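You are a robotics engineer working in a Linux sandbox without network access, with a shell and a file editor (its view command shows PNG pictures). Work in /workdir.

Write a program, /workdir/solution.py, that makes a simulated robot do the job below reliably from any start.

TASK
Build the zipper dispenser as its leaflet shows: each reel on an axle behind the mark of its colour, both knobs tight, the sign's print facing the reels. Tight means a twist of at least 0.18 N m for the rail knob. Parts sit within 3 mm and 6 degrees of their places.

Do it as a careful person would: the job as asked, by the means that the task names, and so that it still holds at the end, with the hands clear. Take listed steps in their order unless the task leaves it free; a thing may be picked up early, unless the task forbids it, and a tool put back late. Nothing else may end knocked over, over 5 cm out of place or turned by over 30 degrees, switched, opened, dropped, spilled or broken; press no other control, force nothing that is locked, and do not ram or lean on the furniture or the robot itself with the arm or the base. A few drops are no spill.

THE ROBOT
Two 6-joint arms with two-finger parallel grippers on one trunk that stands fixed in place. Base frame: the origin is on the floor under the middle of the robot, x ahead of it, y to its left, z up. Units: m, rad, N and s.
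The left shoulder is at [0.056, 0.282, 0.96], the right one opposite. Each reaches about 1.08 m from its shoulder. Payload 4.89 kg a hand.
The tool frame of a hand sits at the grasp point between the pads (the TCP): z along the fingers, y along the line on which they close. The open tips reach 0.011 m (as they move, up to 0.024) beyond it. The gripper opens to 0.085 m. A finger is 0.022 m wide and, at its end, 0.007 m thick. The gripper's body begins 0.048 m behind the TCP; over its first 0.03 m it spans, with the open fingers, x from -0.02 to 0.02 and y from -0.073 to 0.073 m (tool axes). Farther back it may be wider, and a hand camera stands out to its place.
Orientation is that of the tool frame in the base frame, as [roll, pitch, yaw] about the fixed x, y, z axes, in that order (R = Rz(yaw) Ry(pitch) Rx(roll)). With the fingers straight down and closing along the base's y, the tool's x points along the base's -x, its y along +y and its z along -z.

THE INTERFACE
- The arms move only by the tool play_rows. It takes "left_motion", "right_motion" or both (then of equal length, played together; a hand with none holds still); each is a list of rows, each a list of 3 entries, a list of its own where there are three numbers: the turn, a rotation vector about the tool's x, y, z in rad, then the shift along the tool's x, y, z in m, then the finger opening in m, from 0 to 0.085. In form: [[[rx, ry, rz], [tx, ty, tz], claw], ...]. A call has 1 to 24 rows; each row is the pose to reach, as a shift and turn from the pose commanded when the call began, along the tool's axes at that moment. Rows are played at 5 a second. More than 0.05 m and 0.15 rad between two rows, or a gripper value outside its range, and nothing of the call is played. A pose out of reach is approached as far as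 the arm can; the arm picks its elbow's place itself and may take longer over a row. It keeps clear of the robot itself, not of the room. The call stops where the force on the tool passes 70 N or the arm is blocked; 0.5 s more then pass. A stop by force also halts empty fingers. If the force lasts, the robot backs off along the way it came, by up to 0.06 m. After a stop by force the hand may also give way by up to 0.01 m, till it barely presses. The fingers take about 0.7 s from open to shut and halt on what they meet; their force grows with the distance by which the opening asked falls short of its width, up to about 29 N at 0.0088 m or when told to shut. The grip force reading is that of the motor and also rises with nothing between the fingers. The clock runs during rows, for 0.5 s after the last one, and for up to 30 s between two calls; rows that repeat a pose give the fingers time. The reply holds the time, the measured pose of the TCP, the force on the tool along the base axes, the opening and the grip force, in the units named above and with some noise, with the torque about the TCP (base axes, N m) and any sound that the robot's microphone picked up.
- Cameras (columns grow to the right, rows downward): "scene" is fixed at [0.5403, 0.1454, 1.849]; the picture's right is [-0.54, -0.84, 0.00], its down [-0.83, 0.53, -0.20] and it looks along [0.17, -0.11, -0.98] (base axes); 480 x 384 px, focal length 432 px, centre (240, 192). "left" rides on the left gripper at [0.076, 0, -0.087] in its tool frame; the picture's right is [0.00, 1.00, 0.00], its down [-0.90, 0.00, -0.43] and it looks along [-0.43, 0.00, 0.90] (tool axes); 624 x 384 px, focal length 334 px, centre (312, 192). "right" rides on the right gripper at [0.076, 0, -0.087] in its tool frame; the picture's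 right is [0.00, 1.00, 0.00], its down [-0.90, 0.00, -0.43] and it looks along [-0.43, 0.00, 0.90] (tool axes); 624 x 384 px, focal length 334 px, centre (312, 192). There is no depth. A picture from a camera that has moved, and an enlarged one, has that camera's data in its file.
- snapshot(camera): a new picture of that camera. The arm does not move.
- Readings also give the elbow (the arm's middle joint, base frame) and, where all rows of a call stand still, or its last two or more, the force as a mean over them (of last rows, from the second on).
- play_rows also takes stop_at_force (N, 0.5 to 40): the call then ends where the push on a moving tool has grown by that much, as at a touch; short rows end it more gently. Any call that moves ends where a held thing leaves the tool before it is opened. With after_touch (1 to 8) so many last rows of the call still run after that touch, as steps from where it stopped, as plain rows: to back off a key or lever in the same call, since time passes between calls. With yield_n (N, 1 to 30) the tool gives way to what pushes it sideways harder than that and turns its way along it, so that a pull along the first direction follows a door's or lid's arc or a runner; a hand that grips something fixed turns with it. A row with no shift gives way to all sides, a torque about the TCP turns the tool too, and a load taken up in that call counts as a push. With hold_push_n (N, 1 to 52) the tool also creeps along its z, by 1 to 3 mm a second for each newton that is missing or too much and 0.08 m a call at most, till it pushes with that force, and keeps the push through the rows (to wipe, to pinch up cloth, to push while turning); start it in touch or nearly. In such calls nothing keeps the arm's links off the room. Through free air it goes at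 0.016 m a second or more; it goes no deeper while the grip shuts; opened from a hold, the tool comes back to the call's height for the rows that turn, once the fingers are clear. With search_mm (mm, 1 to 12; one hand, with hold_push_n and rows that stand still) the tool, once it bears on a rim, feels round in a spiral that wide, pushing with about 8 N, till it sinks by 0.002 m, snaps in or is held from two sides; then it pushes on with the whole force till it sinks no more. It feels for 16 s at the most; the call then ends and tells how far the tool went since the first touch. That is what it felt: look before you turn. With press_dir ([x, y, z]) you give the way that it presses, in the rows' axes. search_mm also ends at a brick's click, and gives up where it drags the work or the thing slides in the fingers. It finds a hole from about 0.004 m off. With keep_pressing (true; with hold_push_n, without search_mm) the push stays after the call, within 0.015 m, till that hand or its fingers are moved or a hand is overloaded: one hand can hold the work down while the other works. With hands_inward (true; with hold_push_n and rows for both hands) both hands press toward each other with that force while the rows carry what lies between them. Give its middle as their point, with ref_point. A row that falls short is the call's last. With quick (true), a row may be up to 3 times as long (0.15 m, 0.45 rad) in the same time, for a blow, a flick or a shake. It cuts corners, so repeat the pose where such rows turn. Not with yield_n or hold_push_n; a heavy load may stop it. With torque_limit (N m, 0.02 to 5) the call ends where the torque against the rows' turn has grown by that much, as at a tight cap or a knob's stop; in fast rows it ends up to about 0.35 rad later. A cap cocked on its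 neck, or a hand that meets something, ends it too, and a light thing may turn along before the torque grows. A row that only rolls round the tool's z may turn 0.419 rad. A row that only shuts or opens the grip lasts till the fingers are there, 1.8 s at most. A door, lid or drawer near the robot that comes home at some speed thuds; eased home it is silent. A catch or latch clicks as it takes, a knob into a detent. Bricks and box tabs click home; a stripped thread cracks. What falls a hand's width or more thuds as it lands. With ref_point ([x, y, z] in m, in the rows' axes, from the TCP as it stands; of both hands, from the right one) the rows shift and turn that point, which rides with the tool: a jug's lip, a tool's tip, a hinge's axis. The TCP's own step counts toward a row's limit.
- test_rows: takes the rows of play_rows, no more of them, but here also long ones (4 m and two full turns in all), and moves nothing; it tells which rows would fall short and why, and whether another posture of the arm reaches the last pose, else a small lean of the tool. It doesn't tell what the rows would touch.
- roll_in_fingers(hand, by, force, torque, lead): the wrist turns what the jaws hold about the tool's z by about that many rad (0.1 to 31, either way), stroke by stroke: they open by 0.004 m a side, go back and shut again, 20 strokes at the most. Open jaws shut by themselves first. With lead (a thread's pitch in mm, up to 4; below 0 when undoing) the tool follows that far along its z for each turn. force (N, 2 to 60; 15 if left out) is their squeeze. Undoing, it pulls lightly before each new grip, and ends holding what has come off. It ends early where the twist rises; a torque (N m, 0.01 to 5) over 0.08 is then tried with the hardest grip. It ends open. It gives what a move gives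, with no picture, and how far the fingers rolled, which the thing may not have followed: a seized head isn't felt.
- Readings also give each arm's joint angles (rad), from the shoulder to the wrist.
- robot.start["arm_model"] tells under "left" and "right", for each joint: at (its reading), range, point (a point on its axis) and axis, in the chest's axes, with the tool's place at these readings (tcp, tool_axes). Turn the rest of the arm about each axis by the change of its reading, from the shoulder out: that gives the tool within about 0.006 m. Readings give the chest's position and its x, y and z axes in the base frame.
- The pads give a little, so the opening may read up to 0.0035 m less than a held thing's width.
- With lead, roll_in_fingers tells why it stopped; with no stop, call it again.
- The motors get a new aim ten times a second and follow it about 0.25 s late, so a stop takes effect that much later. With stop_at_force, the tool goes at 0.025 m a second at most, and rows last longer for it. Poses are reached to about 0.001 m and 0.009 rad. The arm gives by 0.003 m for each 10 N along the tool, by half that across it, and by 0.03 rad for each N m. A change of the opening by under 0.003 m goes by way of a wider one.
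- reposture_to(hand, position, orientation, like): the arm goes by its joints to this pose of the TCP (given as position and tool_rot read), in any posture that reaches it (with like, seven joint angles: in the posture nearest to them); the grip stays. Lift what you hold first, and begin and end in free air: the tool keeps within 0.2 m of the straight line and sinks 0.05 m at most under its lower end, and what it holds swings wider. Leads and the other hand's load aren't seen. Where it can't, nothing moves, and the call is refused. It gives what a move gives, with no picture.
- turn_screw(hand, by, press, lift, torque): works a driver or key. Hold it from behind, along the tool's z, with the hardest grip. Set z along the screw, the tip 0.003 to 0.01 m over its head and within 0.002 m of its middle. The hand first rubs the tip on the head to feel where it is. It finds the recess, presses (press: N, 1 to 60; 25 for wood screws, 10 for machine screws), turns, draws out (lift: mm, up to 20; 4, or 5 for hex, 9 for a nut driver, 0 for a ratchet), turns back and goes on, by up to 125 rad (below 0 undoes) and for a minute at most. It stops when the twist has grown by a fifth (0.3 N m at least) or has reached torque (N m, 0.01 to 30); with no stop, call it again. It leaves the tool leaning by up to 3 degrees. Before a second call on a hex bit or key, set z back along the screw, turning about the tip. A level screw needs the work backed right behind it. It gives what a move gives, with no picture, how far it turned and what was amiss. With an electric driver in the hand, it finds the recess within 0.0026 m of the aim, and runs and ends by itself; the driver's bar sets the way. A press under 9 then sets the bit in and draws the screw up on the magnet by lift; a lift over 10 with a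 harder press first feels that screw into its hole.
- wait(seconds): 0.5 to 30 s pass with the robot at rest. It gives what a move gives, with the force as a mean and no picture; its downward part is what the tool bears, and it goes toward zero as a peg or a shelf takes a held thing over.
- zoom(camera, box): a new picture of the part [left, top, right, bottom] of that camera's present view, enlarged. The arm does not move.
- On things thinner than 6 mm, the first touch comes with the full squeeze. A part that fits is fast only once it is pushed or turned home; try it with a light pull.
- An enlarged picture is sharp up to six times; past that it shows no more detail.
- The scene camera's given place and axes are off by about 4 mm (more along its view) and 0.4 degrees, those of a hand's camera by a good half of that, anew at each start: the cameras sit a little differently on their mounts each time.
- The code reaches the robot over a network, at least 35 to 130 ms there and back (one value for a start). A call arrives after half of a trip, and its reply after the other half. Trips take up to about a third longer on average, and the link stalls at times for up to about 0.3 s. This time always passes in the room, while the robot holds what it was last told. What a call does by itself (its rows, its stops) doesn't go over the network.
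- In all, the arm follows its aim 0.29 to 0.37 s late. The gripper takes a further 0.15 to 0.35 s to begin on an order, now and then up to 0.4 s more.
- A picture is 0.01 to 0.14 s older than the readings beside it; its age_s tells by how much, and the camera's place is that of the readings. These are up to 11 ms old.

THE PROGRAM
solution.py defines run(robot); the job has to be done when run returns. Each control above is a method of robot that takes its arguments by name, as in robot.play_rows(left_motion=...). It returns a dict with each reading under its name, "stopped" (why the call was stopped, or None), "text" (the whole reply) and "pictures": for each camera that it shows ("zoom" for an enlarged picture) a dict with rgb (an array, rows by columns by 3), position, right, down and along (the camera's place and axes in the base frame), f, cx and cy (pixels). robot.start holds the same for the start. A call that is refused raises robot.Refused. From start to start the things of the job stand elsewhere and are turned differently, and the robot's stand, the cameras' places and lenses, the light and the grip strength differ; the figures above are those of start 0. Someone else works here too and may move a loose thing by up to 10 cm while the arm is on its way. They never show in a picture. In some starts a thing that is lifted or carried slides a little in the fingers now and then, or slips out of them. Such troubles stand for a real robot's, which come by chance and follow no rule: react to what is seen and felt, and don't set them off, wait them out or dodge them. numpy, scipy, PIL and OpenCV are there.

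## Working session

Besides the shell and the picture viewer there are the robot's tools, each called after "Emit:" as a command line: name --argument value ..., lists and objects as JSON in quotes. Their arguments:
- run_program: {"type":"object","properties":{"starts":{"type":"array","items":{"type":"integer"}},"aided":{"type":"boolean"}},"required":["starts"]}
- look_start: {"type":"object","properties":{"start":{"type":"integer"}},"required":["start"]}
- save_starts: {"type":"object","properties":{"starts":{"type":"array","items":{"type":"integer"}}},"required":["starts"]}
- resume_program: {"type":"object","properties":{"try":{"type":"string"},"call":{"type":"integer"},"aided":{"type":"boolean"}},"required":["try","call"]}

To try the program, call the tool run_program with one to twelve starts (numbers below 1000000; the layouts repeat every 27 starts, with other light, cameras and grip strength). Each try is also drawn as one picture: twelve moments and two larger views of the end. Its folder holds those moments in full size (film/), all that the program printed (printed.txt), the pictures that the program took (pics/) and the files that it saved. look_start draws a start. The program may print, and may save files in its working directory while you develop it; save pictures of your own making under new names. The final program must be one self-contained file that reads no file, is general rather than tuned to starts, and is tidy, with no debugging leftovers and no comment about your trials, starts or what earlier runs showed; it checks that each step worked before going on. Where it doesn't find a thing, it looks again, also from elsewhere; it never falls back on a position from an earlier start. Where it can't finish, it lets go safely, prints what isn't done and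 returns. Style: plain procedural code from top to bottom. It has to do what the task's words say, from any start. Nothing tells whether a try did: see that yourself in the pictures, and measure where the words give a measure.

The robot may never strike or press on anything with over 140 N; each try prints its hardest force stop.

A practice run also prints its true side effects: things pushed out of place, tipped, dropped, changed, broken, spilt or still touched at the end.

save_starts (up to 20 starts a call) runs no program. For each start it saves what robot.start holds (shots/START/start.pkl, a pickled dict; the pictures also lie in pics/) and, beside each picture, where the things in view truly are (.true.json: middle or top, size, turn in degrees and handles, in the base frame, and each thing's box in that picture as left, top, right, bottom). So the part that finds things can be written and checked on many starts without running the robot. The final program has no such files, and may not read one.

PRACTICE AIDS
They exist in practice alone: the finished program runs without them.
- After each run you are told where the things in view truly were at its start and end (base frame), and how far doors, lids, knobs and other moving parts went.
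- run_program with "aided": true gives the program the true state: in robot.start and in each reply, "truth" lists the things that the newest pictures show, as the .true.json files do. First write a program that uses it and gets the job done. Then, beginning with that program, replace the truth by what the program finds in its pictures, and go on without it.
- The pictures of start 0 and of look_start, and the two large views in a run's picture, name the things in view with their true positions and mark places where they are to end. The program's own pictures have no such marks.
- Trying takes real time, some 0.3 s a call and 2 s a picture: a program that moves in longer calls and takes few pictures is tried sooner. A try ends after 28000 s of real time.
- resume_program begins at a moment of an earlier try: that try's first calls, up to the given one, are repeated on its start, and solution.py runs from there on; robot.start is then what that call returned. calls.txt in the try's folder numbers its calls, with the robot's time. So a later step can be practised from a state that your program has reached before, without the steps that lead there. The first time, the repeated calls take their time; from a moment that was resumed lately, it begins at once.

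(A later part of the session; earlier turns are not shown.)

```bash
cd /workdir; cat src/p5*.py
```

```text
# ---------------------------------------------------------- planning grasps

APPROACH = 0.06
ROOM = 0.013
MOST_LEAN = 1.15
ALL_ROUND = range(0, 360, 15)
HEADINGS = [spot(turn(a * EZ), EX) for a in np.radians(ALL_ROUND)]
# Ways to grip: closing axis, width, points between the pads, how far the tips
# pass these (all in mm), and the turns of the fingers about the closing axis.
GRIPS = {
    "upright": [(EY, 24, [(0, 0, z) for z in (56, 46, 34, 16)], (3, 8, 14), range(0, 360, 10)),
                (EX, 50, [(0, 0, z) for z in (56, 46, 34, 16)], (0, 4, 8, 14), range(0, 360, 10))],
    "rail": [(EX, 16, [(0, y, 10) for y in (0, 8, -8, 16, -16, 28, -28)], (0, 3, 6), range(-40, 41, 5)),
             (EZ, 8, [(0, y, 10) for y in (0, 16, -16)], (1,), (0,))],
    "knob": [(EX, 25, [(0, 0, 10)], (0, 3, 6), ALL_ROUND), (EZ, 20, [(0, 0, 10)], (3,), (0,))],
    "axle": [(EX, 12, [(0, 0, 29)], (6,), (90, 80, 70, 60)), (EX, 12, [(0, 0, 29)], (3,), (90,)),
             (EX, 12, [(0, 0, 32)], (11,), (45,)), (EX, 12, [(0, 0, 0)], (-5.5,), (47,)),
             (EX, 12, [(0, 0, z) for z in (20, 10, 0)], (0, 6), (30, 20, 10, 0)),
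             (EZ, 49, [(0, y, 0) for y in (0, 7, -7)], (4,), (0,))],
    "reel": [(EZ, 26, [(0, 0, 0)], (-23, -27), (0,)), (EX, 84, [(0, 0, 10)], (14, 10), (50, 35, 20))],
    "sign": [(EX, 5, [(0, y, 135) for y in range(-60, 61, 20)], (10, 18), range(-90, 91, 10))],
}
CROWDING = [np.inf, 1.5, 0.7, 0.3, 0.1, 0.03, 0]


def is_snug(width):
    """Whether the open fingers only just pass a thing of this width."""
    return width + ROOM > WIDEST


@functools.lru_cache(None)
def grasps_for(kind):
    """Tool poses in a part's frame, the widths they grip, and how poor their hold is."""
    solids, middle, found = MODELS[kind]["solids"], middle_of({"kind": kind, "pose": np.eye(4)}), []
    for closing, width, points, depths, turns in GRIPS[kind]:
        reach = tip_reach(width * MM)
        pads = np.array([[(x, s * (width / 2 - 2), z) for x in np.linspace(-10, 10, 9) for z in np.arange(-37, 0, 2)]
                         for s in (1, -1)]) * MM + reach * EZ
        palm = skin(hand_solids(width * MM), 0.007)
        palm = palm[(palm[:, 2] < reach - 0.04) & (palm[:, 2] > -0.13)]
        for point, depth, degrees, side in itertools.product(points, depths, turns, (1, -1)):
            z = spot(turn(np.radians(degrees) * closing), -EX if closing[2] else -EZ)
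            G = frame(z, np.cross(side * closing, z), np.array(point) * MM + (depth * MM - reach) * z)
            touching = place(G, pads)[gap_to(solids, place(G, pads)) < 0]
            if len(touching) > 3 and gap_to(solids, place(G, palm)).min() > 4 * MM:
                lever = np.linalg.norm((touching.mean(0) - middle) * (10, 30 if kind == "rail" else 10, 2))
                behind_fingers = max(-spot(inv(G), middle)[0], 0)
                found.append((G, width * MM, len(touching), lever + 10 * behind_fingers + 5 * is_snug(width * MM)))
    poses, widths, touch, costs = map(np.array, zip(*found))
    return poses, widths, 0.4 * np.log(touch.max() / touch) + costs


def same_poses(kind, T):
    spins = [turn(a * EZ) for a in np.radians(ALL_ROUND)] if MODELS[kind]["round"] else [np.eye(4)]
    return np.array([T @ same @ spin for same in MODELS[kind]["same"] for spin in spins])


@functools.lru_cache(None)
def skews_for(kind):
    """Small turns of the hand off square, for tight spots, and their costs for each grasp."""
    angles = np.radians(list(itertools.product((0, 7, -7, 14, -14), (0,), (0, 8, -8, 16, -16))))
    skews = np.array([nudged(np.eye(4), np.r_[0, 0, 0, a], 0.015 * EZ) for a in angles])
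    costs = []
    for G, width, _ in zip(*grasps_for(kind)):
        fingers = hand_points(round((width + ROOM) / MM))
        gaps = gap_to(MODELS[kind]["solids"], place(G @ skews, fingers[fingers[:, 2] > -0.05]))
        costs.append(np.where(gaps.min(1) > 2.5 * MM, np.linalg.norm(angles * (7, 0, 5), axis=1), np.inf))
    return skews, np.transpose(costs)


def tool_costs(hand, tools, widths, ways, field, wanted=True, most_lean=MOST_LEAN):
    """The cost of gripping or letting go at tool poses; infinite where there is no room.

    ways holds the straight ways by which the part comes or goes.
    """
    q, reached = arm_joints(hand, tools)
    q[..., 2] = np.minimum(q[..., 2], arm_joints(hand, shift(0.035 * EZ) @ tools)[0][..., 2] + 0.04)
    lean = np.arccos(np.clip(-tools[..., 2, 2], -1, 1))
    reached &= (lean < most_lean) & wanted & (q[..., 2] > 0.3) & (np.abs(q[..., 5]) < JOINT_RANGE[5, 1] - 0.15)
    gaps, back = np.where(reached, GAPS[-1], -1.0), -APPROACH * tools[..., :3, 2]
    for by, extra in ((0 * back, ROOM), (0 * back, 0), (ways, 0), (back, ROOM), (back / 2, ROOM), (ways / 2, 0)):
        for width in np.unique(widths):
            live = (gaps >= 0) & (widths == width)
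            poses = tools[live]
            poses[:, :3, 3] += np.broadcast_to(by, back.shape)[live]
            gaps[live] = np.minimum(gaps[live], clearance(
                hand, poses, min(width + extra, WIDEST), field, [parked(other(hand))], spare=0.012))
    crowding = np.take(CROWDING, np.searchsorted(GAPS, gaps, "right"))
    tried = sum((distance(tools, T) < 0.02) & (angle(tools, T) < 0.35) for T in STATE["tried grasps"])
    return 0.7 * lean ** 2 + 0.03 * np.abs(q[..., 5]) + strain(q) + crowding + tried


def end_costs(kind, poses, ways, field, wanted=True, most_lean=MOST_LEAN, askew=False):
    """For each hand and grasp: the least cost over these poses of a part, and the pose that has it."""
    grasps, widths, _ = grasps_for(kind)
    skews, extra = skews_for(kind) if askew else (np.eye(4)[None], 0.0)
    tools = poses[:, None, None] @ grasps @ skews[:, None]
    results = []
    for hand in HANDS:
        costs = extra + tool_costs(hand, tools, widths, np.reshape(ways, (-1, 1, 1, 3)), field,
                                   wanted & np.isfinite(extra), most_lean)
        costs, each = costs.reshape(-1, len(grasps)), np.arange(len(grasps))
        results.append((costs.min(0), tools.reshape(-1, len(grasps), 4, 4)[costs.argmin(0), each] @ inv(grasps)))
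    return tuple(map(np.array, zip(*results)))


def way_out(part):
    """The straight way by which a part is lifted from where it lies."""
    up = part["pose"][:3, 2] if part["kind"] == "sign" and part["pose"][2, 2] > 0.95 else EZ
    return up * {"reel": 0.035 + 0.02 * abs(part["pose"][2, 2]), "sign": 0.03}.get(part["kind"], 0.025)


def pick_costs(part, field, **options):
    return end_costs(part["kind"], same_poses(part["kind"], part["pose"]), way_out(part), field, **options)


def best_plan(kind, picking, placing):
    """The hand and grasp that serve best at both ends of a move."""
    grasps, widths, own = grasps_for(kind)
    costs = picking[0] + placing[0] + own
    at = np.unravel_index(costs.argmin(), costs.shape)
    return {"cost": costs[at], "hand": HANDS[at[0]], "grip": inv(grasps[at[1]]), "width": widths[at[1]],
            "from": picking[1][at], "to": placing[1][at]}


def free_spots(field):
    """Level places on the bench, the tray or the front of the base, the roomy and near ones first."""
    chart = STATE["map"]
    ground, points = np.maximum(chart["heights"], field[0]), cell_points(cv2.blur(chart["heights"], (9, 9)))
    aside = place(inv(on_base((-47, 0, 0))), points)[..., :2]
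    rough = (cv2.dilate(ground, disc(0.006)) - cv2.erode(ground, disc(0.006)) > 4 * MM)
    rough |= (ground > chart["tray"] + 3 * MM) & np.any(np.abs(aside) > (0.034, 0.145), -1)
    room = ndimage.distance_transform_edt(~rough & ndimage.binary_closing(chart["known"], disc(0.006))) * CELL
    worth = np.where(room > 0.022, np.minimum(room, 0.06) - 0.09 * np.linalg.norm(aside, axis=-1), -np.inf)
    spots = []
    while len(spots) < 9 and np.isfinite(worth.max()):
        spots.append(points[np.unravel_index(worth.argmax(), worth.shape)])
        worth[np.linalg.norm(points - spots[-1], axis=-1) < 0.13] = -np.inf
    return spots


def resting_poses(kind, field):
    """Poses in which a part can be left on a free spot, each with a cost."""
    standing, flat, on_side = np.eye(4), turn(np.pi / 2 * EX), turn(np.pi / 2 * EY)
    rests = {"upright": (standing, flat, on_side), "knob": (standing, flat), "axle": (flat, standing),
             "reel": (flat, standing), "rail": (), "sign": ()}[kind]
    outside, found = skin(MODELS[kind]["solids"], 0.004), []
    for at, (rank, rest) in itertools.product(free_spots(field), enumerate(rests)):
        points = place(rest, outside)
        rest = shift(-np.r_[points[:, :2].mean(0), points[:, 2].min()]) @ rest
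        for yaw in np.radians(range(0, 1 if MODELS[kind]["round"] and rest[2, 2] > 0.9 else 360 if rank else 180, 30)):
            T = shift(at) @ turn(yaw * EZ) @ rest
            if field[2][cells_of(place(T, outside))].max() < at[2] + 8 * MM:
                found.append((T, 0.3 * rank))
    return found


def likely_grasps(kind, rest, ends, count):
    """Of the grasps that keep off the ground at a resting pose, the count best for each end and turn of the fingers."""
    grasps, widths, own = grasps_for(kind)
    tips = [np.c_[np.full(len(widths), x), side * (widths / 2 + ROOM), tip_reach(widths)]
            for x in (0.011, -0.011) for side in (1, -1)]
    tools = (same_poses(kind, rest) if MODELS[kind]["round"] else rest[None])[:, None] @ grasps
    ground = skin(moved(rest, MODELS[kind]["solids"]), 0.004)[:, 2].min()
    room = place(tools, np.stack(tips, 1))[..., 2].min(-1) - ground
    clear = np.any((room > 1.2 * MM) & (tools[..., 2, 2] < 0), 0)
    alike, likely = grasps[:, :3, :3].reshape(-1, 9) @ grasps[:, :3, :3].reshape(-1, 9).T > 2.9999, False
    for end in ends:
        costs = np.where(clear, end + own, np.inf)
        likely |= np.isfinite(costs) & ((alike & (costs < costs[:, None])).sum(1) < count)
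    return likely


def plan_by_way_of_rest(kind, picking, placing, field, breadth):
    """The first move of the cheapest chain that takes a part to its goal by way of up to three free spots."""
    rests, likely, onward = [], {}, placing[0]
    for T, cost in resting_poses(kind, field):
        if cost not in likely:
            likely[cost] = likely_grasps(kind, T, (picking[0].min(0), placing[0].min(0), 0), breadth)
        rests.append((*pick_costs({"kind": kind, "pose": T}, field, wanted=likely[cost]), cost + 1.5))
    for _ in range(3):
        ends = [(costs + (costs + onward + grasps_for(kind)[2]).min() + cost, poses) for costs, poses, cost in rests]
        onward = np.min([onward] + [costs for costs, _ in ends], 0)
    plans = [dict(best_plan(kind, picking, end), rest=True) for end in ends]
    return min(plans, key=lambda plan: plan["cost"], default={"cost": np.inf})


def plan_move(part, goals, ways, most_lean):
    """How a part is best gripped, and whether it goes to a goal at once or is first set down.

    The search widens while its best plan is poor.
    """
    kind, field, plans = part["kind"], obstacles([part]), []
    placing = end_costs(kind, goals, ways, field, most_lean=most_lean)
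    if np.isinf(placing[0].min()):
        raise Trouble(f"there is no room at the {kind}'s place")
    for poor, askew, breadth in ((0, False, 2), (4.5, True, 2), (9, True, 16)):
        if all(plan["cost"] > poor for plan in plans):
            askew &= not MODELS[kind]["round"]
            picking = pick_costs(part, field, most_lean=max(most_lean, MOST_LEAN), askew=askew)
            plans.append(best_plan(kind, picking, placing))
            if plans[-1]["cost"] > 3.5 and np.isfinite(picking[0]).any():
                plans.append(plan_by_way_of_rest(kind, picking, placing, field, breadth))
    return min(plans, key=lambda plan: plan["cost"])


# ---------------------------------------------------------- handling parts

def let_go(hand):
    """Opens the fingers and backs the hand off along them."""
    part = STATE["held"].pop(hand, None)
    set_claw(hand, (part["width"] if part else float(reading(hand, "grip_width"))) + ROOM)
    if part and is_snug(part["width"]):
        go_straight(hand, shift(0.025 * EZ) @ STATE["aim"][hand], 0.005)
    backs = [tool(hand) @ shift(-back * APPROACH * EZ) for back in (1, 0.7, 0.4, 0.1)]
    go_straight(hand, next((T for T in backs if arm_joints(hand, T)[1]), backs[-1]), 0.012)


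def excess_width(hand):
    return float(reading(hand, "grip_width")) - STATE["held"][hand]["width"]


def play_in_fingers(hand):
    """How far a held part may have shifted and turned; more where it sits askew between the pads."""
    askew = np.clip(excess_width(hand) / 0.004 - 0.25, 0, 1)
    return np.array([0.004, 0.0005, 0.004, 0.01, 0.1, 0.01]) + askew * np.array([0, 0.002, 0, 0.08, 0, 0.08])


def check_hold(hand):
    if not -4.2 * MM < excess_width(hand) < 9 * MM:
        raise Trouble(f"the {STATE['held'][hand]['kind']} isn't in the fingers")


def own_view(hand):
    """A view of the held part by the hand that holds it."""
    part = STATE["held"][hand]
    point = spot(tool(hand), 0.035 * EZ) if part["kind"] in ("rail", "sign") else middle_of(part)
    return picture(hand, point, {"knob": 0.14, "axle": 0.18, "rail": 0.3, "sign": 0.3}.get(part["kind"], 0.2))


def find_in_fingers(hand, views, others, at, good):
    """The held part as these views show it, its hand being at that pose, and whether it has slipped.

    A slip has to explain the views clearly better than the grip as it was.
    """
    part, slack = STATE["held"][hand], play_in_fingers(hand)
    part = dict(part, pose=at @ part["grip"])
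    still = fit(part, views, 2.5 * MM, others, slack * (0.25, 0.8, 0.25, 0.5, 0.15, 0.5), at)
    best = still if still["support"] >= good else refit(part, views, others, slack, at, good)
    # A knob looks much the same however it is turned.
    if best["support"] < min(good, 0.7) and part["kind"] != "knob":
        grip = part["grip"] if excess_width(hand) > 2 * MM else part["square grip"]
        poses = [at @ nudged(grip, np.r_[0, 0, 0, a * EY], 0.01 * EZ) for a in np.radians(np.arange(-96, 97, 4))]
        shifts = np.array([(x, 0, z) for x in range(-26, 27, 2) for z in range(-26, 31, 2)]) * MM @ at[:3, :3].T
        pads = place(at, np.array([(x, 0, z) for x in (-10, 0, 10) for z in range(-12, 25, 4)]) * MM)
        for T in scan(best, views, others, poses, shifts)[:12]:
            tried = fit(dict(part, pose=T), views, 3 * MM, others, slack, at)
            if tried["support"] > best["support"] + 0.08 and gap_to(solids_of(tried), pads).min() < 5 * MM:
                best = tried
    slipped = best["support"] > max(still["support"] + 0.08, 0.42)
    return best if slipped else still, slipped


def check_grip(hand):
    """Makes sure that the part is still held; where it may have slipped far, the other camera looks too."""
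    check_hold(hand)
    part, views = STATE["held"][hand], [dict(own_view(hand), slack=0.2 * MM)]
    seen, slipped = find_in_fingers(hand, views, all_solids([part]), tool(hand), 0.6)
    slipped &= np.linalg.norm(middle_of(seen) - middle_of(part)) > 3 * MM or angle(seen["pose"], part["pose"]) > 0.05
    if slipped or (seen["shown"] > 30 and seen["support"] < 0.42):
        points = skin(solids_of(part), 0.02)
        for _ in range(2):
            view = look(other(hand), points, 0.1 + 1.5 * np.ptp(points, axis=0).max(), (), views, 0.9, [tool(hand)])
            views += [dict(view, slack=1.2 * MM)] if view else []
        seen, slipped = find_in_fingers(hand, views, all_solids([part]), tool(hand), 0.7)
    if slipped:
        part["pose"], part["grip"] = seen["pose"], inv(tool(hand)) @ seen["pose"]
    if len(views) > 1:
        park(other(hand))
    if seen["shown"] > 30 and seen["support"] < 0.38:
        raise Trouble(f"it doesn't show how the {part['kind']} sits in the fingers", part)


def take_hold(part, plan):
    """Closes a hand on a part, after a last look at where that lies."""
    hand, grasp = plan["hand"], plan["from"] @ inv(plan["grip"])
    STATE["tried grasps"].append(grasp)
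    park(other(hand))
    set_claw(hand, plan["width"] + ROOM)
    if not travel(hand, grasp @ shift(-APPROACH * EZ)):
        raise Trouble(f"there is no way to the {part['kind']}", part)
    view = picture(hand, spot(grasp, 0.015 * EZ), 0.4 if part["kind"] in ("rail", "sign") else 0.16)
    seen = refit(part, [dict(view, slack=0.1 * MM)], all_solids([part]), (0.001,) * 3 + (0.01,) * 3)
    if seen["shown"] > 30 and seen["support"] < 0.35:
        raise Trouble(f"the {part['kind']} has been moved", part)
    change = seen["pose"] @ inv(part["pose"]) if seen["shown"] > 30 else np.eye(4)
    lying = min(same_poses(part["kind"], part["pose"]), key=lambda T: angle(T, plan["from"]))
    grasp, lying = change @ grasp, change @ lying
    settle(hand, grasp @ shift(-APPROACH * EZ))
    go_straight(hand, grasp, 0.005, stop_at_force=5)
    if distance(tool(hand), grasp) > 4 * MM:
        go_straight(hand, grasp @ shift(-APPROACH * EZ))
        raise Trouble(f"the fingers met something at the {part['kind']}", part)
    excess = set_claw(hand, 0) - plan["width"]
    # Fingers that come askew either turn the part square or hold it as it lies.
    part.update(pose=lying if excess > 2 * MM else change @ plan["from"], home=lying, grasp=grasp, width=plan["width"])
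    part["grip"], part["square grip"] = inv(tool(hand)) @ part["pose"], plan["grip"]
    STATE["held"][hand] = part
    if not -4.2 * MM < excess < 9 * MM:
        let_go(hand)
        raise Trouble(f"the fingers missed the {part['kind']}", part)


def pick_up(part, plan):
    hand, way = plan["hand"], way_out(part)
    take_hold(part, plan)
    if go_straight(hand, shift(way) @ STATE["aim"][hand], 0.005, stop_at_force=20):
        slide(hand, part["home"], 0.004, stop_at_force=4)
        let_go(hand)
        raise Trouble(f"the {part['kind']} didn't come up", part)
    check_grip(hand)


def tool_for(hand, T):
    """The pose of the hand that puts its part at T."""
    return T @ inv(STATE["held"][hand]["grip"])


def slide(hand, T, stride, **options):
    """Shifts the held part to the place of T without turning the hand."""
    lever = (STATE["held"][hand]["pose"] - tool(hand))[:3, 3]
    return go_straight(hand, pose(STATE["aim"][hand][:3, :3], T[:3, 3] - lever), stride, **options)


def is_near(hand, T):
    """Whether a small move of the hand puts its part at T."""
    return distance(tool(hand), tool_for(hand, T)) < 8 * MM and angle(tool(hand), tool_for(hand, T)) < 0.11


def carry(hand, goal, way):
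    """Brings the held part to where its straight way to the goal begins; tells what stopped it there, if anything."""
    part = STATE["held"][hand]
    for _ in range(4):
        extras = np.array([0.015, 0.008, 0.002])
        halts = np.array([shift(way + extra * unit(way)) @ goal for extra in extras])
        gaps = np.minimum(gauge(hand, obstacles([part]))(tool_for(hand, halts)), 2 * MM)
        order = np.lexsort((np.where(gaps < 0, extras, -extras), -gaps))
        halt = next((T for T in halts[order] if travel(hand, tool_for(hand, T))), None)
        if halt is None:
            STATE["tried grasps"].append(tool_for(hand, goal))
            raise Trouble(f"there is no way for the {part['kind']}", part)
        check_grip(hand)
        if is_near(hand, halt):
            settle(hand, tool_for(hand, halt))
            return slide(hand, shift(way) @ goal, 0.004, stop_at_force=4)
    raise Trouble(f"the {part['kind']} keeps slipping in the fingers", part)


def take_aim(hand, anchor, seat, sights):
    """Where the hand's own readings have the held part's seat on an anchor, as both cameras see these two.

    sights are sets of points that the other hand is to look at.
    """
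    part = STATE["held"][hand]
    others, views, end = all_solids([part, anchor]), [own_view(hand)], tool_for(hand, anchor["pose"] @ seat)
    for points in sights:
        view = look(other(hand), points, 0.17, (), views, 0.9, [tool(hand), end, end @ shift(-APPROACH * EZ)])
        views += [view] if view else []
    views = against(anchor, views, others + solids_of(part))
    if max(view["support"] for view in views) < 0.45:
        raise Trouble(f"the {anchor['kind']} isn't where it was")
    at = views[0]["correction"] @ tool(hand)
    seen, slipped = find_in_fingers(hand, views, others + solids_of(anchor), at, 0.8)
    if seen["support"] > 0.42 and (slipped or len(views) > 1):
        part["grip"] = inv(at) @ seen["pose"]
    return inv(views[0]["correction"]) @ anchor["pose"] @ seat


def push(hand, goal, way, force, stride=1.5 * MM, beyond=3 * MM):
    """Moves the held part toward its goal till it meets a force; gives the distance left."""
    slide(hand, shift(-beyond * unit(way)) @ goal, stride, stop_at_force=force)
    check_hold(hand)
    return (STATE["held"][hand]["pose"] - goal)[:3, 3] @ unit(way)


def wiggle(hand, way):
    """Rubs the held part round under a light push, so that it drops into the hole on whose rim it stands."""
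    t = np.linspace(0, 1, 22)
    radius = np.interp(t, (0, 0.3, 0.85, 1), (0, 2, 3.5, 0))
    steps = np.c_[radius * np.cos(16 * t), radius * np.sin(16 * t), np.full(len(t), -2.5)] * MM
    play(hand, [shift(step) @ STATE["aim"][hand] for step in place(frame(way, EX), steps)], stop_at_force=12)


def set_down(hand, goal, way=0.008 * EZ):
    """Lowers the held part till it rests, and lets go."""
    if not carry(hand, goal, way) and push(hand, goal, way, 2.5, 1 * MM, 0.02) > 0.012:
        wiggle(hand, way)
        push(hand, goal, way, 2.5, 1 * MM, 0.02)
    let_go(hand)


def put_aside(hand, worth_of_home=1):
    """Leaves the held part on a free spot or where it came from."""
    part = STATE["held"][hand]
    kind, home, field = part["kind"], part["home"], obstacles([part])
    homes = [home] + [frame(EZ, home[:3, 0], home[:3, 3])] * (kind == "sign" and home[2, 2] > 0.95)
    choices = resting_poses(kind, field) + [(T, 1 if kind == "upright" else -worth_of_home) for T in homes]
    choices = [(same, cost) for T, cost in choices for same in same_poses(kind, T)]
    goals, costs = map(np.array, zip(*choices, (part["grasp"] @ part["grip"], 20)))
    way = way_out(dict(part, pose=home))
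    costs = costs + tool_costs(hand, tool_for(hand, goals), part["width"], way, field, most_lean=1.6)
    if np.isinf(costs.min()):
        raise Trouble(f"there is no place for the {kind}")
    set_down(hand, goals[costs.argmin()], way)


def clear_hands():
    """Sets down what a hand still holds, and parks both arms."""
    for hand in list(STATE["held"]):
        try:
            check_hold(hand)
            put_aside(hand)
        except Trouble:
            if reading(hand, "grip_width") > 1.5 * MM:
                drop = spot(tool(hand), 0.025 * EZ)[2] - STATE["map"]["bench"]
                go_straight(hand, shift(-drop * EZ) @ STATE["aim"][hand], 0.004, stop_at_force=3)
            let_go(hand)
    for hand in sorted(HANDS, key=lambda hand: -tool(hand)[2, 3]):
        park(hand)


def come_before(poses, opening, part, onward=0 * EZ):
    """Brings a hand in front of the best of these poses at a part, with room to go onward; gives that hand or None."""
    field = obstacles([part])
    costs = np.array([tool_costs(hand, poses, max(opening - ROOM, 0), onward, field) for hand in HANDS])
    order = np.argsort(costs, None, "stable")[:min(np.isfinite(costs).sum(), 4)]
    for side, n in zip(*np.unravel_index(order, costs.shape)):
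        hand = HANDS[side]
        park(other(hand))
        set_claw(hand, opening)
        if travel(hand, poses[n] @ shift(-APPROACH * EZ)):
            settle(hand, poses[n] @ shift(-APPROACH * EZ))
            return hand
    return None


def poses_behind(part, ahead):
    """Poses of the shut fingers just behind a part, from which they can push it ahead."""
    across, heights = np.cross(EZ, ahead), skin(solids_of(part), 0.003)[:, 2]
    fingers, found = hand_points(0)[hand_points(0)[:, 2] > -0.02], []
    for height, aside, lean, x in itertools.product(np.linspace(heights.min() + 5 * MM, heights.max() - 5 * MM, 3),
                                                    (0, 0.008, -0.008), (0, -0.4, 0.4), (ahead, across)):
        z, tips = unit(lean * ahead - EZ), np.r_[middle_of(part)[:2], height] + aside * across
        poses = np.array([frame(z, x, tips - back * ahead - tip_reach(0) * z) for back in np.arange(0, 0.1, 0.002)])
        T = poses[np.argmax(gap_to(solids_of(part), place(poses, fingers)).min(1) > 3 * MM)]
        found += [T, T @ turn(np.pi * EZ)]
    return np.array(found)


def push_clear(part):
    """Pushes a part that leaves the fingers no room toward the open."""
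    field, points = obstacles([part]), skin(solids_of(part), 0.005)

    def cost(step):
        swept = points + np.outer((0.3, 0.6, 1), step)[:, None] + 4 * MM * EZ
        gripping = pick_costs(dict(part, pose=shift(step) @ part["pose"]), field)[0].min()
        return 200 * np.mean(swept[..., 2] < field[0][cells_of(swept)]) + min(gripping, 20) + 20 * step[0]

    steps = np.array([length * heading for length in (0.035, 0.07) for heading in HEADINGS])
    costs = np.array([cost(step) for step in steps])
    for step in steps[np.argsort(costs, kind="stable")[:np.sum(costs < 25)]]:
        hand = come_before(poses_behind(part, unit(step)), 0, part, step)
        if hand:
            break
    else:
        raise Trouble(f"there is no way to the {part['kind']}")
    behind = STATE["aim"][hand] @ shift(APPROACH * EZ)
    if not go_straight(hand, behind, 0.004, stop_at_force=3):
        go_straight(hand, shift(step) @ behind, 0.003, stop_at_force=10)
        part["pose"] = shift((tool(hand) - behind)[:3, 3] - 3 * MM * unit(step)) @ part["pose"]
        go_straight(hand, shift(-3 * MM * unit(step)) @ STATE["aim"][hand], 0.003)
    go_straight(hand, STATE["aim"][hand] @ shift(-APPROACH * EZ))


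def take_up(part, extra=0):
    """Picks a part up with whatever grasp is easiest, each having an extra cost; gives the hand."""
    costs, poses = pick_costs(part, obstacles([part]))
    plan = best_plan(part["kind"], (costs, poses), (costs + extra, poses))
    if np.isinf(plan["cost"]):
        push_clear(part)
        raise Trouble(f"the {part['kind']} had to be pushed clear", part)
    pick_up(part, plan)
    return plan["hand"]


def candidates(kind, goals, ways):
    """The loose parts of a kind, each seen from close by: any on the base, then the easiest, then the doubtful."""
    def effort(part):
        field = obstacles([part])
        plan = best_plan(kind, pick_costs(part, field), end_costs(kind, goals, ways, field))
        return not lies_on_base(part), part["support"] < CERTAIN, plan["cost"]

    loose = loose_parts(kind)
    loose += confirmed_doubts(kind, lambda part: lies_on_base(part) and part["support"] > 0.35)
    for part in sorted(loose, key=effort) if len(loose) > 1 else loose:
        if inspect(part):
            yield part
        elif part["support"] > CERTAIN:
            raise Trouble(f"the {kind} isn't where it was")
    yield from confirmed_doubts(kind)


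def fetch(parts, anchor, goals, ways, most_lean=MOST_LEAN):
    """Picks up one of these parts so that it can go to one of the goals; gives the hand and its seat on the anchor."""
    hemmed_in = []
    for part in parts:
        for _ in range(5):
            plan = plan_move(part, goals, ways, most_lean)
            if np.isinf(plan["cost"]):
                hemmed_in += [part] * (part["kind"] not in ("reel", "sign"))
                break
            pick_up(part, plan)
            if not plan.get("rest"):
                return plan["hand"], inv(anchor["pose"]) @ plan["to"]
            set_down(plan["hand"], plan["to"])
            if not inspect(part):
                raise Trouble(f"the {part['kind']} didn't stay where it was laid")
        if hemmed_in and lies_on_base(hemmed_in[0]):
            break
    if hemmed_in:
        push_clear(hemmed_in[0])
        raise Trouble(f"the {hemmed_in[0]['kind']} had to be pushed clear", hemmed_in[0])
    raise Trouble("no such part is to be seen where it can be gripped")
```

```bash
cd /workdir; ls runs/032_start20 | grep -E "^o1(3|29)" ; ls runs/032_start20/pics | tail -30; tail -40 runs/032_start20/printed.txt; sed -n '1285,1366p' runs/032_start20/calls.txt | cut -c1-220
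```

```text
o1290_take_hold_sign.jpg
o1295_check_grip_sign.jpg
o1302_check_grip_sign.jpg
o1308_check_grip_sign.jpg
o1317_take_aim_sign.jpg
o1320_check_grip_sign.jpg
o1329_take_aim_sign.jpg
o1343_take_aim_sign.jpg
o1357_take_aim_sign.jpg
899_zoom.json
899_zoom.png
905_zoom.json
905_zoom.png
908_zoom.json
908_zoom.png
911_zoom.json
911_zoom.png
914_zoom.json
914_zoom.png
919_zoom.json
919_zoom.png
924_zoom.json
924_zoom.png
928_zoom.json
928_zoom.png
931_zoom.json
931_zoom.png
939_zoom.json
939_zoom.png
944_zoom.json
944_zoom.png
964_zoom.json
964_zoom.png
969_zoom.json
969_zoom.png
982_zoom.json
982_zoom.png
987_zoom.json
987_zoom.png
Looking the bench over again: the left arm stopped on its way: out of reach
 ~~~~~~~~~~~^^
  File "solution.py", line 2679, in g
    log('=====',name,a);checkpoint(name[4:] if a else name);return f(*a)
                                                                   ~^^^^
  File "solution.py", line 2084, in clear_hands
    put_aside(hand)
    ~~~~~~~~~^^^^^^
  File "solution.py", line 2068, in put_aside
    homes = [home] + [frame(EZ, home[:3, 0], home[:3, 3])] * (kind == "sign" and home[2, 2] > 0.95)
                     ~~~~~~~~~~~~~~~~~~~~~~~~~~~~~~~~~~~~~~^~~~~~~~~~~~~~~~~~~~~~~~~~~~~~~~~~~~~~~~
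TypeError: can't multiply sequence by non-int of type 'numpy.bool'

1285 2137.7 s zoom
1286 2140.2 s play_rows
1287 2140.5 s test_rows
1288 2145.5 s play_rows
1289 2147.0 s play_rows
1290 2147.1 s zoom
1291 2148.3 s play_rows
1292 2152.2 s play_rows
1293 2153.8 s play_rows
1294 2156.5 s play_rows
1295 2156.6 s zoom
1296 2157.0 s test_rows
1297 2162.0 s play_rows
1298 2163.9 s play_rows
1299 2164.0 s zoom
1300 2164.4 s test_rows
1301 2165.4 s play_rows
1302 2165.5 s zoom
1303 2166.0 s test_rows
1304 2171.1 s play_rows
1305 2172.9 s play_rows
1306 2173.3 s test_rows
1307 2176.2 s play_rows
1308 2176.3 s zoom
1309 2177.3 s play_rows
1310 2179.4 s play_rows
1311 2179.5 s zoom
1312 2179.8 s test_rows
1313 2184.5 s play_rows
1314 2184.6 s zoom
1315 2184.9 s test_rows
1316 2186.0 s play_rows
1317 2186.1 s zoom
1318 2187.2 s test_rows
1319 2189.5 s play_rows
1320 2189.5 s zoom
1321 2190.6 s play_rows
1322 2192.7 s play_rows
1323 2192.8 s zoom
1324 2193.1 s test_rows
1325 2194.2 s play_rows
1326 2194.2 s zoom
1327 2194.6 s test_rows
1328 2195.7 s play_rows
1329 2195.7 s zoom
1330 2197.6 s play_rows
1331 2198.6 s play_rows
1332 2201.9 s play_rows
1333 2205.4 s play_rows
1334 2209.8 s play_rows
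1335 2211.3 s play_rows
1336 2213.8 s play_rows
1337 2213.8 s zoom
1338 2214.2 s test_rows
1339 2215.2 s play_rows
1340 2215.3 s zoom
1341 2215.7 s test_rows
1342 2216.7 s play_rows
1343 2216.8 s zoom
1344 2220.5 s play_rows
1345 2221.5 s play_rows
1346 2224.8 s play_rows
1347 2228.3 s play_rows
1348 2232.7 s play_rows
1349 2234.2 s play_rows
1350 2236.7 s play_rows
1351 2236.8 s zoom
1352 2237.1 s test_rows
1353 2238.2 s play_rows
1354 2238.3 s zoom
1355 2238.6 s test_rows
1356 2239.7 s play_rows
1357 2239.8 s zoom
1358 2243.3 s play_rows
1359 2244.4 s play_rows
1360 2247.7 s play_rows
1361 2251.1 s play_rows
1362 2255.6 s play_rows
1363 2257.1 s play_rows
1364 2259.6 s play_rows
```

View /workdir/runs/032_start20/o1343_take_aim_sign.jpg

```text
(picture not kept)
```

```bash
cd /workdir; ls runs/032_start20 | grep -v "^o[0-9]"; ls runs/032_start20/film; grep -n "def make_view" -A25 src/p*.py | head -50; grep -n "SIGN_SLOT\|SLOT_DEPTH" src/p1*.py; grep -n '"sign"' src/p1*.py
```

```text
calls.txt
ck_1089_reel.pkl
ck_1172_reel.pkl
ck_1266_sign.pkl
ck_1364_clear_hands.pkl
ck_259_upright.pkl
ck_292_upright.pkl
ck_330_upright.pkl
ck_367_upright.pkl
ck_406_upright.pkl
ck_42_clear_hands.pkl
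ck_468_rail.pkl
ck_508_knob.pkl
ck_556_knob.pkl
ck_574_clear_hands.pkl
ck_576_clear_hands.pkl
ck_800_knob.pkl
ck_840_reel.pkl
ck_990_reel.pkl
film
film.png
log.txt
map259.png
map800.png
pics
printed.txt
solution.py
v1089_158.pkl
v1089_159.pkl
v1172_160.pkl
v1172_161.pkl
v1266_162.pkl
v1266_163.pkl
v1364_164.pkl
v1364_165.pkl
v259_10.pkl
v259_11.pkl
v259_12.pkl
v259_13.pkl
v259_14.pkl
v259_15.pkl
v259_16.pkl
v259_17.pkl
v259_18.pkl
v259_19.pkl
v259_20.pkl
v259_21.pkl
v259_22.pkl
v259_23.pkl
v259_24.pkl
v259_25.pkl
v259_26.pkl
v259_27.pkl
v259_28.pkl
v259_29.pkl
v259_30.pkl
v259_31.pkl
v259_32.pkl
v259_33.pkl
v259_34.pkl
v259_35.pkl
v259_36.pkl
v259_37.pkl
v259_38.pkl
v259_39.pkl
v259_4.pkl
v259_40.pkl
v259_41.pkl
v259_42.pkl
v259_43.pkl
v259_44.pkl
v259_45.pkl
v259_46.pkl
v259_47.pkl
v259_48.pkl
v259_49.pkl
v259_5.pkl
v259_50.pkl
v259_51.pkl
v259_52.pkl
v259_53.pkl
v259_54.pkl
v259_55.pkl
v259_56.pkl
v259_57.pkl
v259_58.pkl
v259_59.pkl
v259_6.pkl
v259_60.pkl
v259_61.pkl
v259_62.pkl
v259_63.pkl
v259_64.pkl
v259_65.pkl
v259_66.pkl
v259_67.pkl
v259_68.pkl
v259_69.pkl
v259_7.pkl
v259_70.pkl
v259_71.pkl
v259_8.pkl
v259_9.pkl
v292_72.pkl
v292_73.pkl
v330_74.pkl
v330_75.pkl
v367_76.pkl
v367_77.pkl
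v406_78.pkl
v406_79.pkl
v42_1.pkl
v42_2.pkl
v42_3.pkl
v468_80.pkl
v468_81.pkl
v508_82.pkl
v508_83.pkl
v556_84.pkl
v556_85.pkl
v800_100.pkl
v800_101.pkl
v800_102.pkl
v800_103.pkl
v800_104.pkl
v800_105.pkl
v800_106.pkl
v800_107.pkl
v800_108.pkl
v800_109.pkl
v800_110.pkl
v800_111.pkl
v800_112.pkl
v800_113.pkl
v800_114.pkl
v800_115.pkl
v800_116.pkl
v800_117.pkl
v800_118.pkl
v800_119.pkl
v800_120.pkl
v800_121.pkl
v800_122.pkl
v800_123.pkl
v800_124.pkl
v800_125.pkl
v800_126.pkl
v800_127.pkl
v800_128.pkl
v800_129.pkl
v800_130.pkl
v800_131.pkl
v800_132.pkl
v800_133.pkl
v800_134.pkl
v800_135.pkl
v800_136.pkl
v800_137.pkl
v800_138.pkl
v800_139.pkl
v800_140.pkl
v800_141.pkl
v800_142.pkl
v800_143.pkl
v800_144.pkl
v800_145.pkl
v800_146.pkl
v800_147.pkl
v800_148.pkl
v800_149.pkl
v800_150.pkl
v800_151.pkl
v800_152.pkl
v800_153.pkl
v800_86.pkl
v800_87.pkl
v800_88.pkl
v800_89.pkl
v800_90.pkl
v800_91.pkl
v800_92.pkl
v800_93.pkl
v800_94.pkl
v800_95.pkl
v800_96.pkl
v800_97.pkl
v800_98.pkl
v800_99.pkl
v840_154.pkl
v840_155.pkl
v990_156.pkl
v990_157.pkl
00_0s.png
01_54s.png
02_117s.png
03_185s.png
04_308s.png
05_476s.png
06_741s.png
07_954s.png
08_1179s.png
09_1550s.png
10_1912s.png
11_2260s.png
src/p2_vision.py:13:def make_view(picture, camera, blockers=(), opening=None):
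src/p2_vision.py-14-    """A picture with its camera's pose and the solids that block its sight."""
src/p2_vision.py-15-    axes = np.c_[picture["right"], picture["down"], picture["along"]]
src/p2_vision.py-16-    given = STATE["stand"] @ pose(Rotation.from_matrix(axes).as_matrix(), picture["position"])
src/p2_vision.py-17-    f, rgb = picture["f"], np.asarray(picture["rgb"])
src/p2_vision.py-18-    return {"camera": camera, "given": given, "pose": given @ STATE["mount"][camera], "rgb": rgb,
src/p2_vision.py-19-            "K": np.array([[f, 0, picture["cx"] - 0.5], [0, f, picture["cy"] - 0.5], [0, 0, 1]]),
src/p2_vision.py-20-            "tones": tones_of(rgb), "blockers": list(blockers), "opening": opening, "slack": 0.6 * MM}
src/p2_vision.py-21-
src/p2_vision.py-22-
src/p2_vision.py-23-def project(view, points):
src/p2_vision.py-24-    p = (points - view["pose"][:3, 3]) @ view["pose"][:3, :3] @ view["K"].T
src/p2_vision.py-25-    return p[..., :2] / np.maximum(p[..., 2:], 1e-3)
src/p2_vision.py-26-
src/p2_vision.py-27-
src/p2_vision.py-28-def in_picture(view, pixels, border=3):
src/p2_vision.py-29-    size = np.array(view["rgb"].shape[1::-1])
src/p2_vision.py-30-    return np.all((pixels > border) & (pixels < size - 1 - border), -1)
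src/p2_vision.py-31-
src/p2_vision.py-32-
src/p2_vision.py-33-def sample(image, pixels):
src/p2_vision.py-34-    flat = np.clip(pixels, -9, 9999).astype(np.float32).reshape(-1, pixels.shape[-2], 2)
src/p2_vision.py-35-    values = cv2.remap(image, flat, None, cv2.INTER_LINEAR, borderMode=cv2.BORDER_REPLICATE)
src/p2_vision.py-36-    return values.reshape(pixels.shape[:-1] + image.shape[2:])
src/p2_vision.py-37-
src/p2_vision.py-38-
213:RAIL_MIDDLE, SIGN_SLOT = (-65, 0, 0), (67, 0, 0)
214:BASE_HEIGHT, STUD_HEIGHT, RAIL_HEIGHT, AXLE_HEIGHT, SLOT_DEPTH = 22, 24, 14, 50, 14
224:        "edges": np.vstack([outline(80.9, 144.9, 9), offset(outline(2.9, 80.5, 9), SIGN_SLOT)]
266:    "sign": {
```

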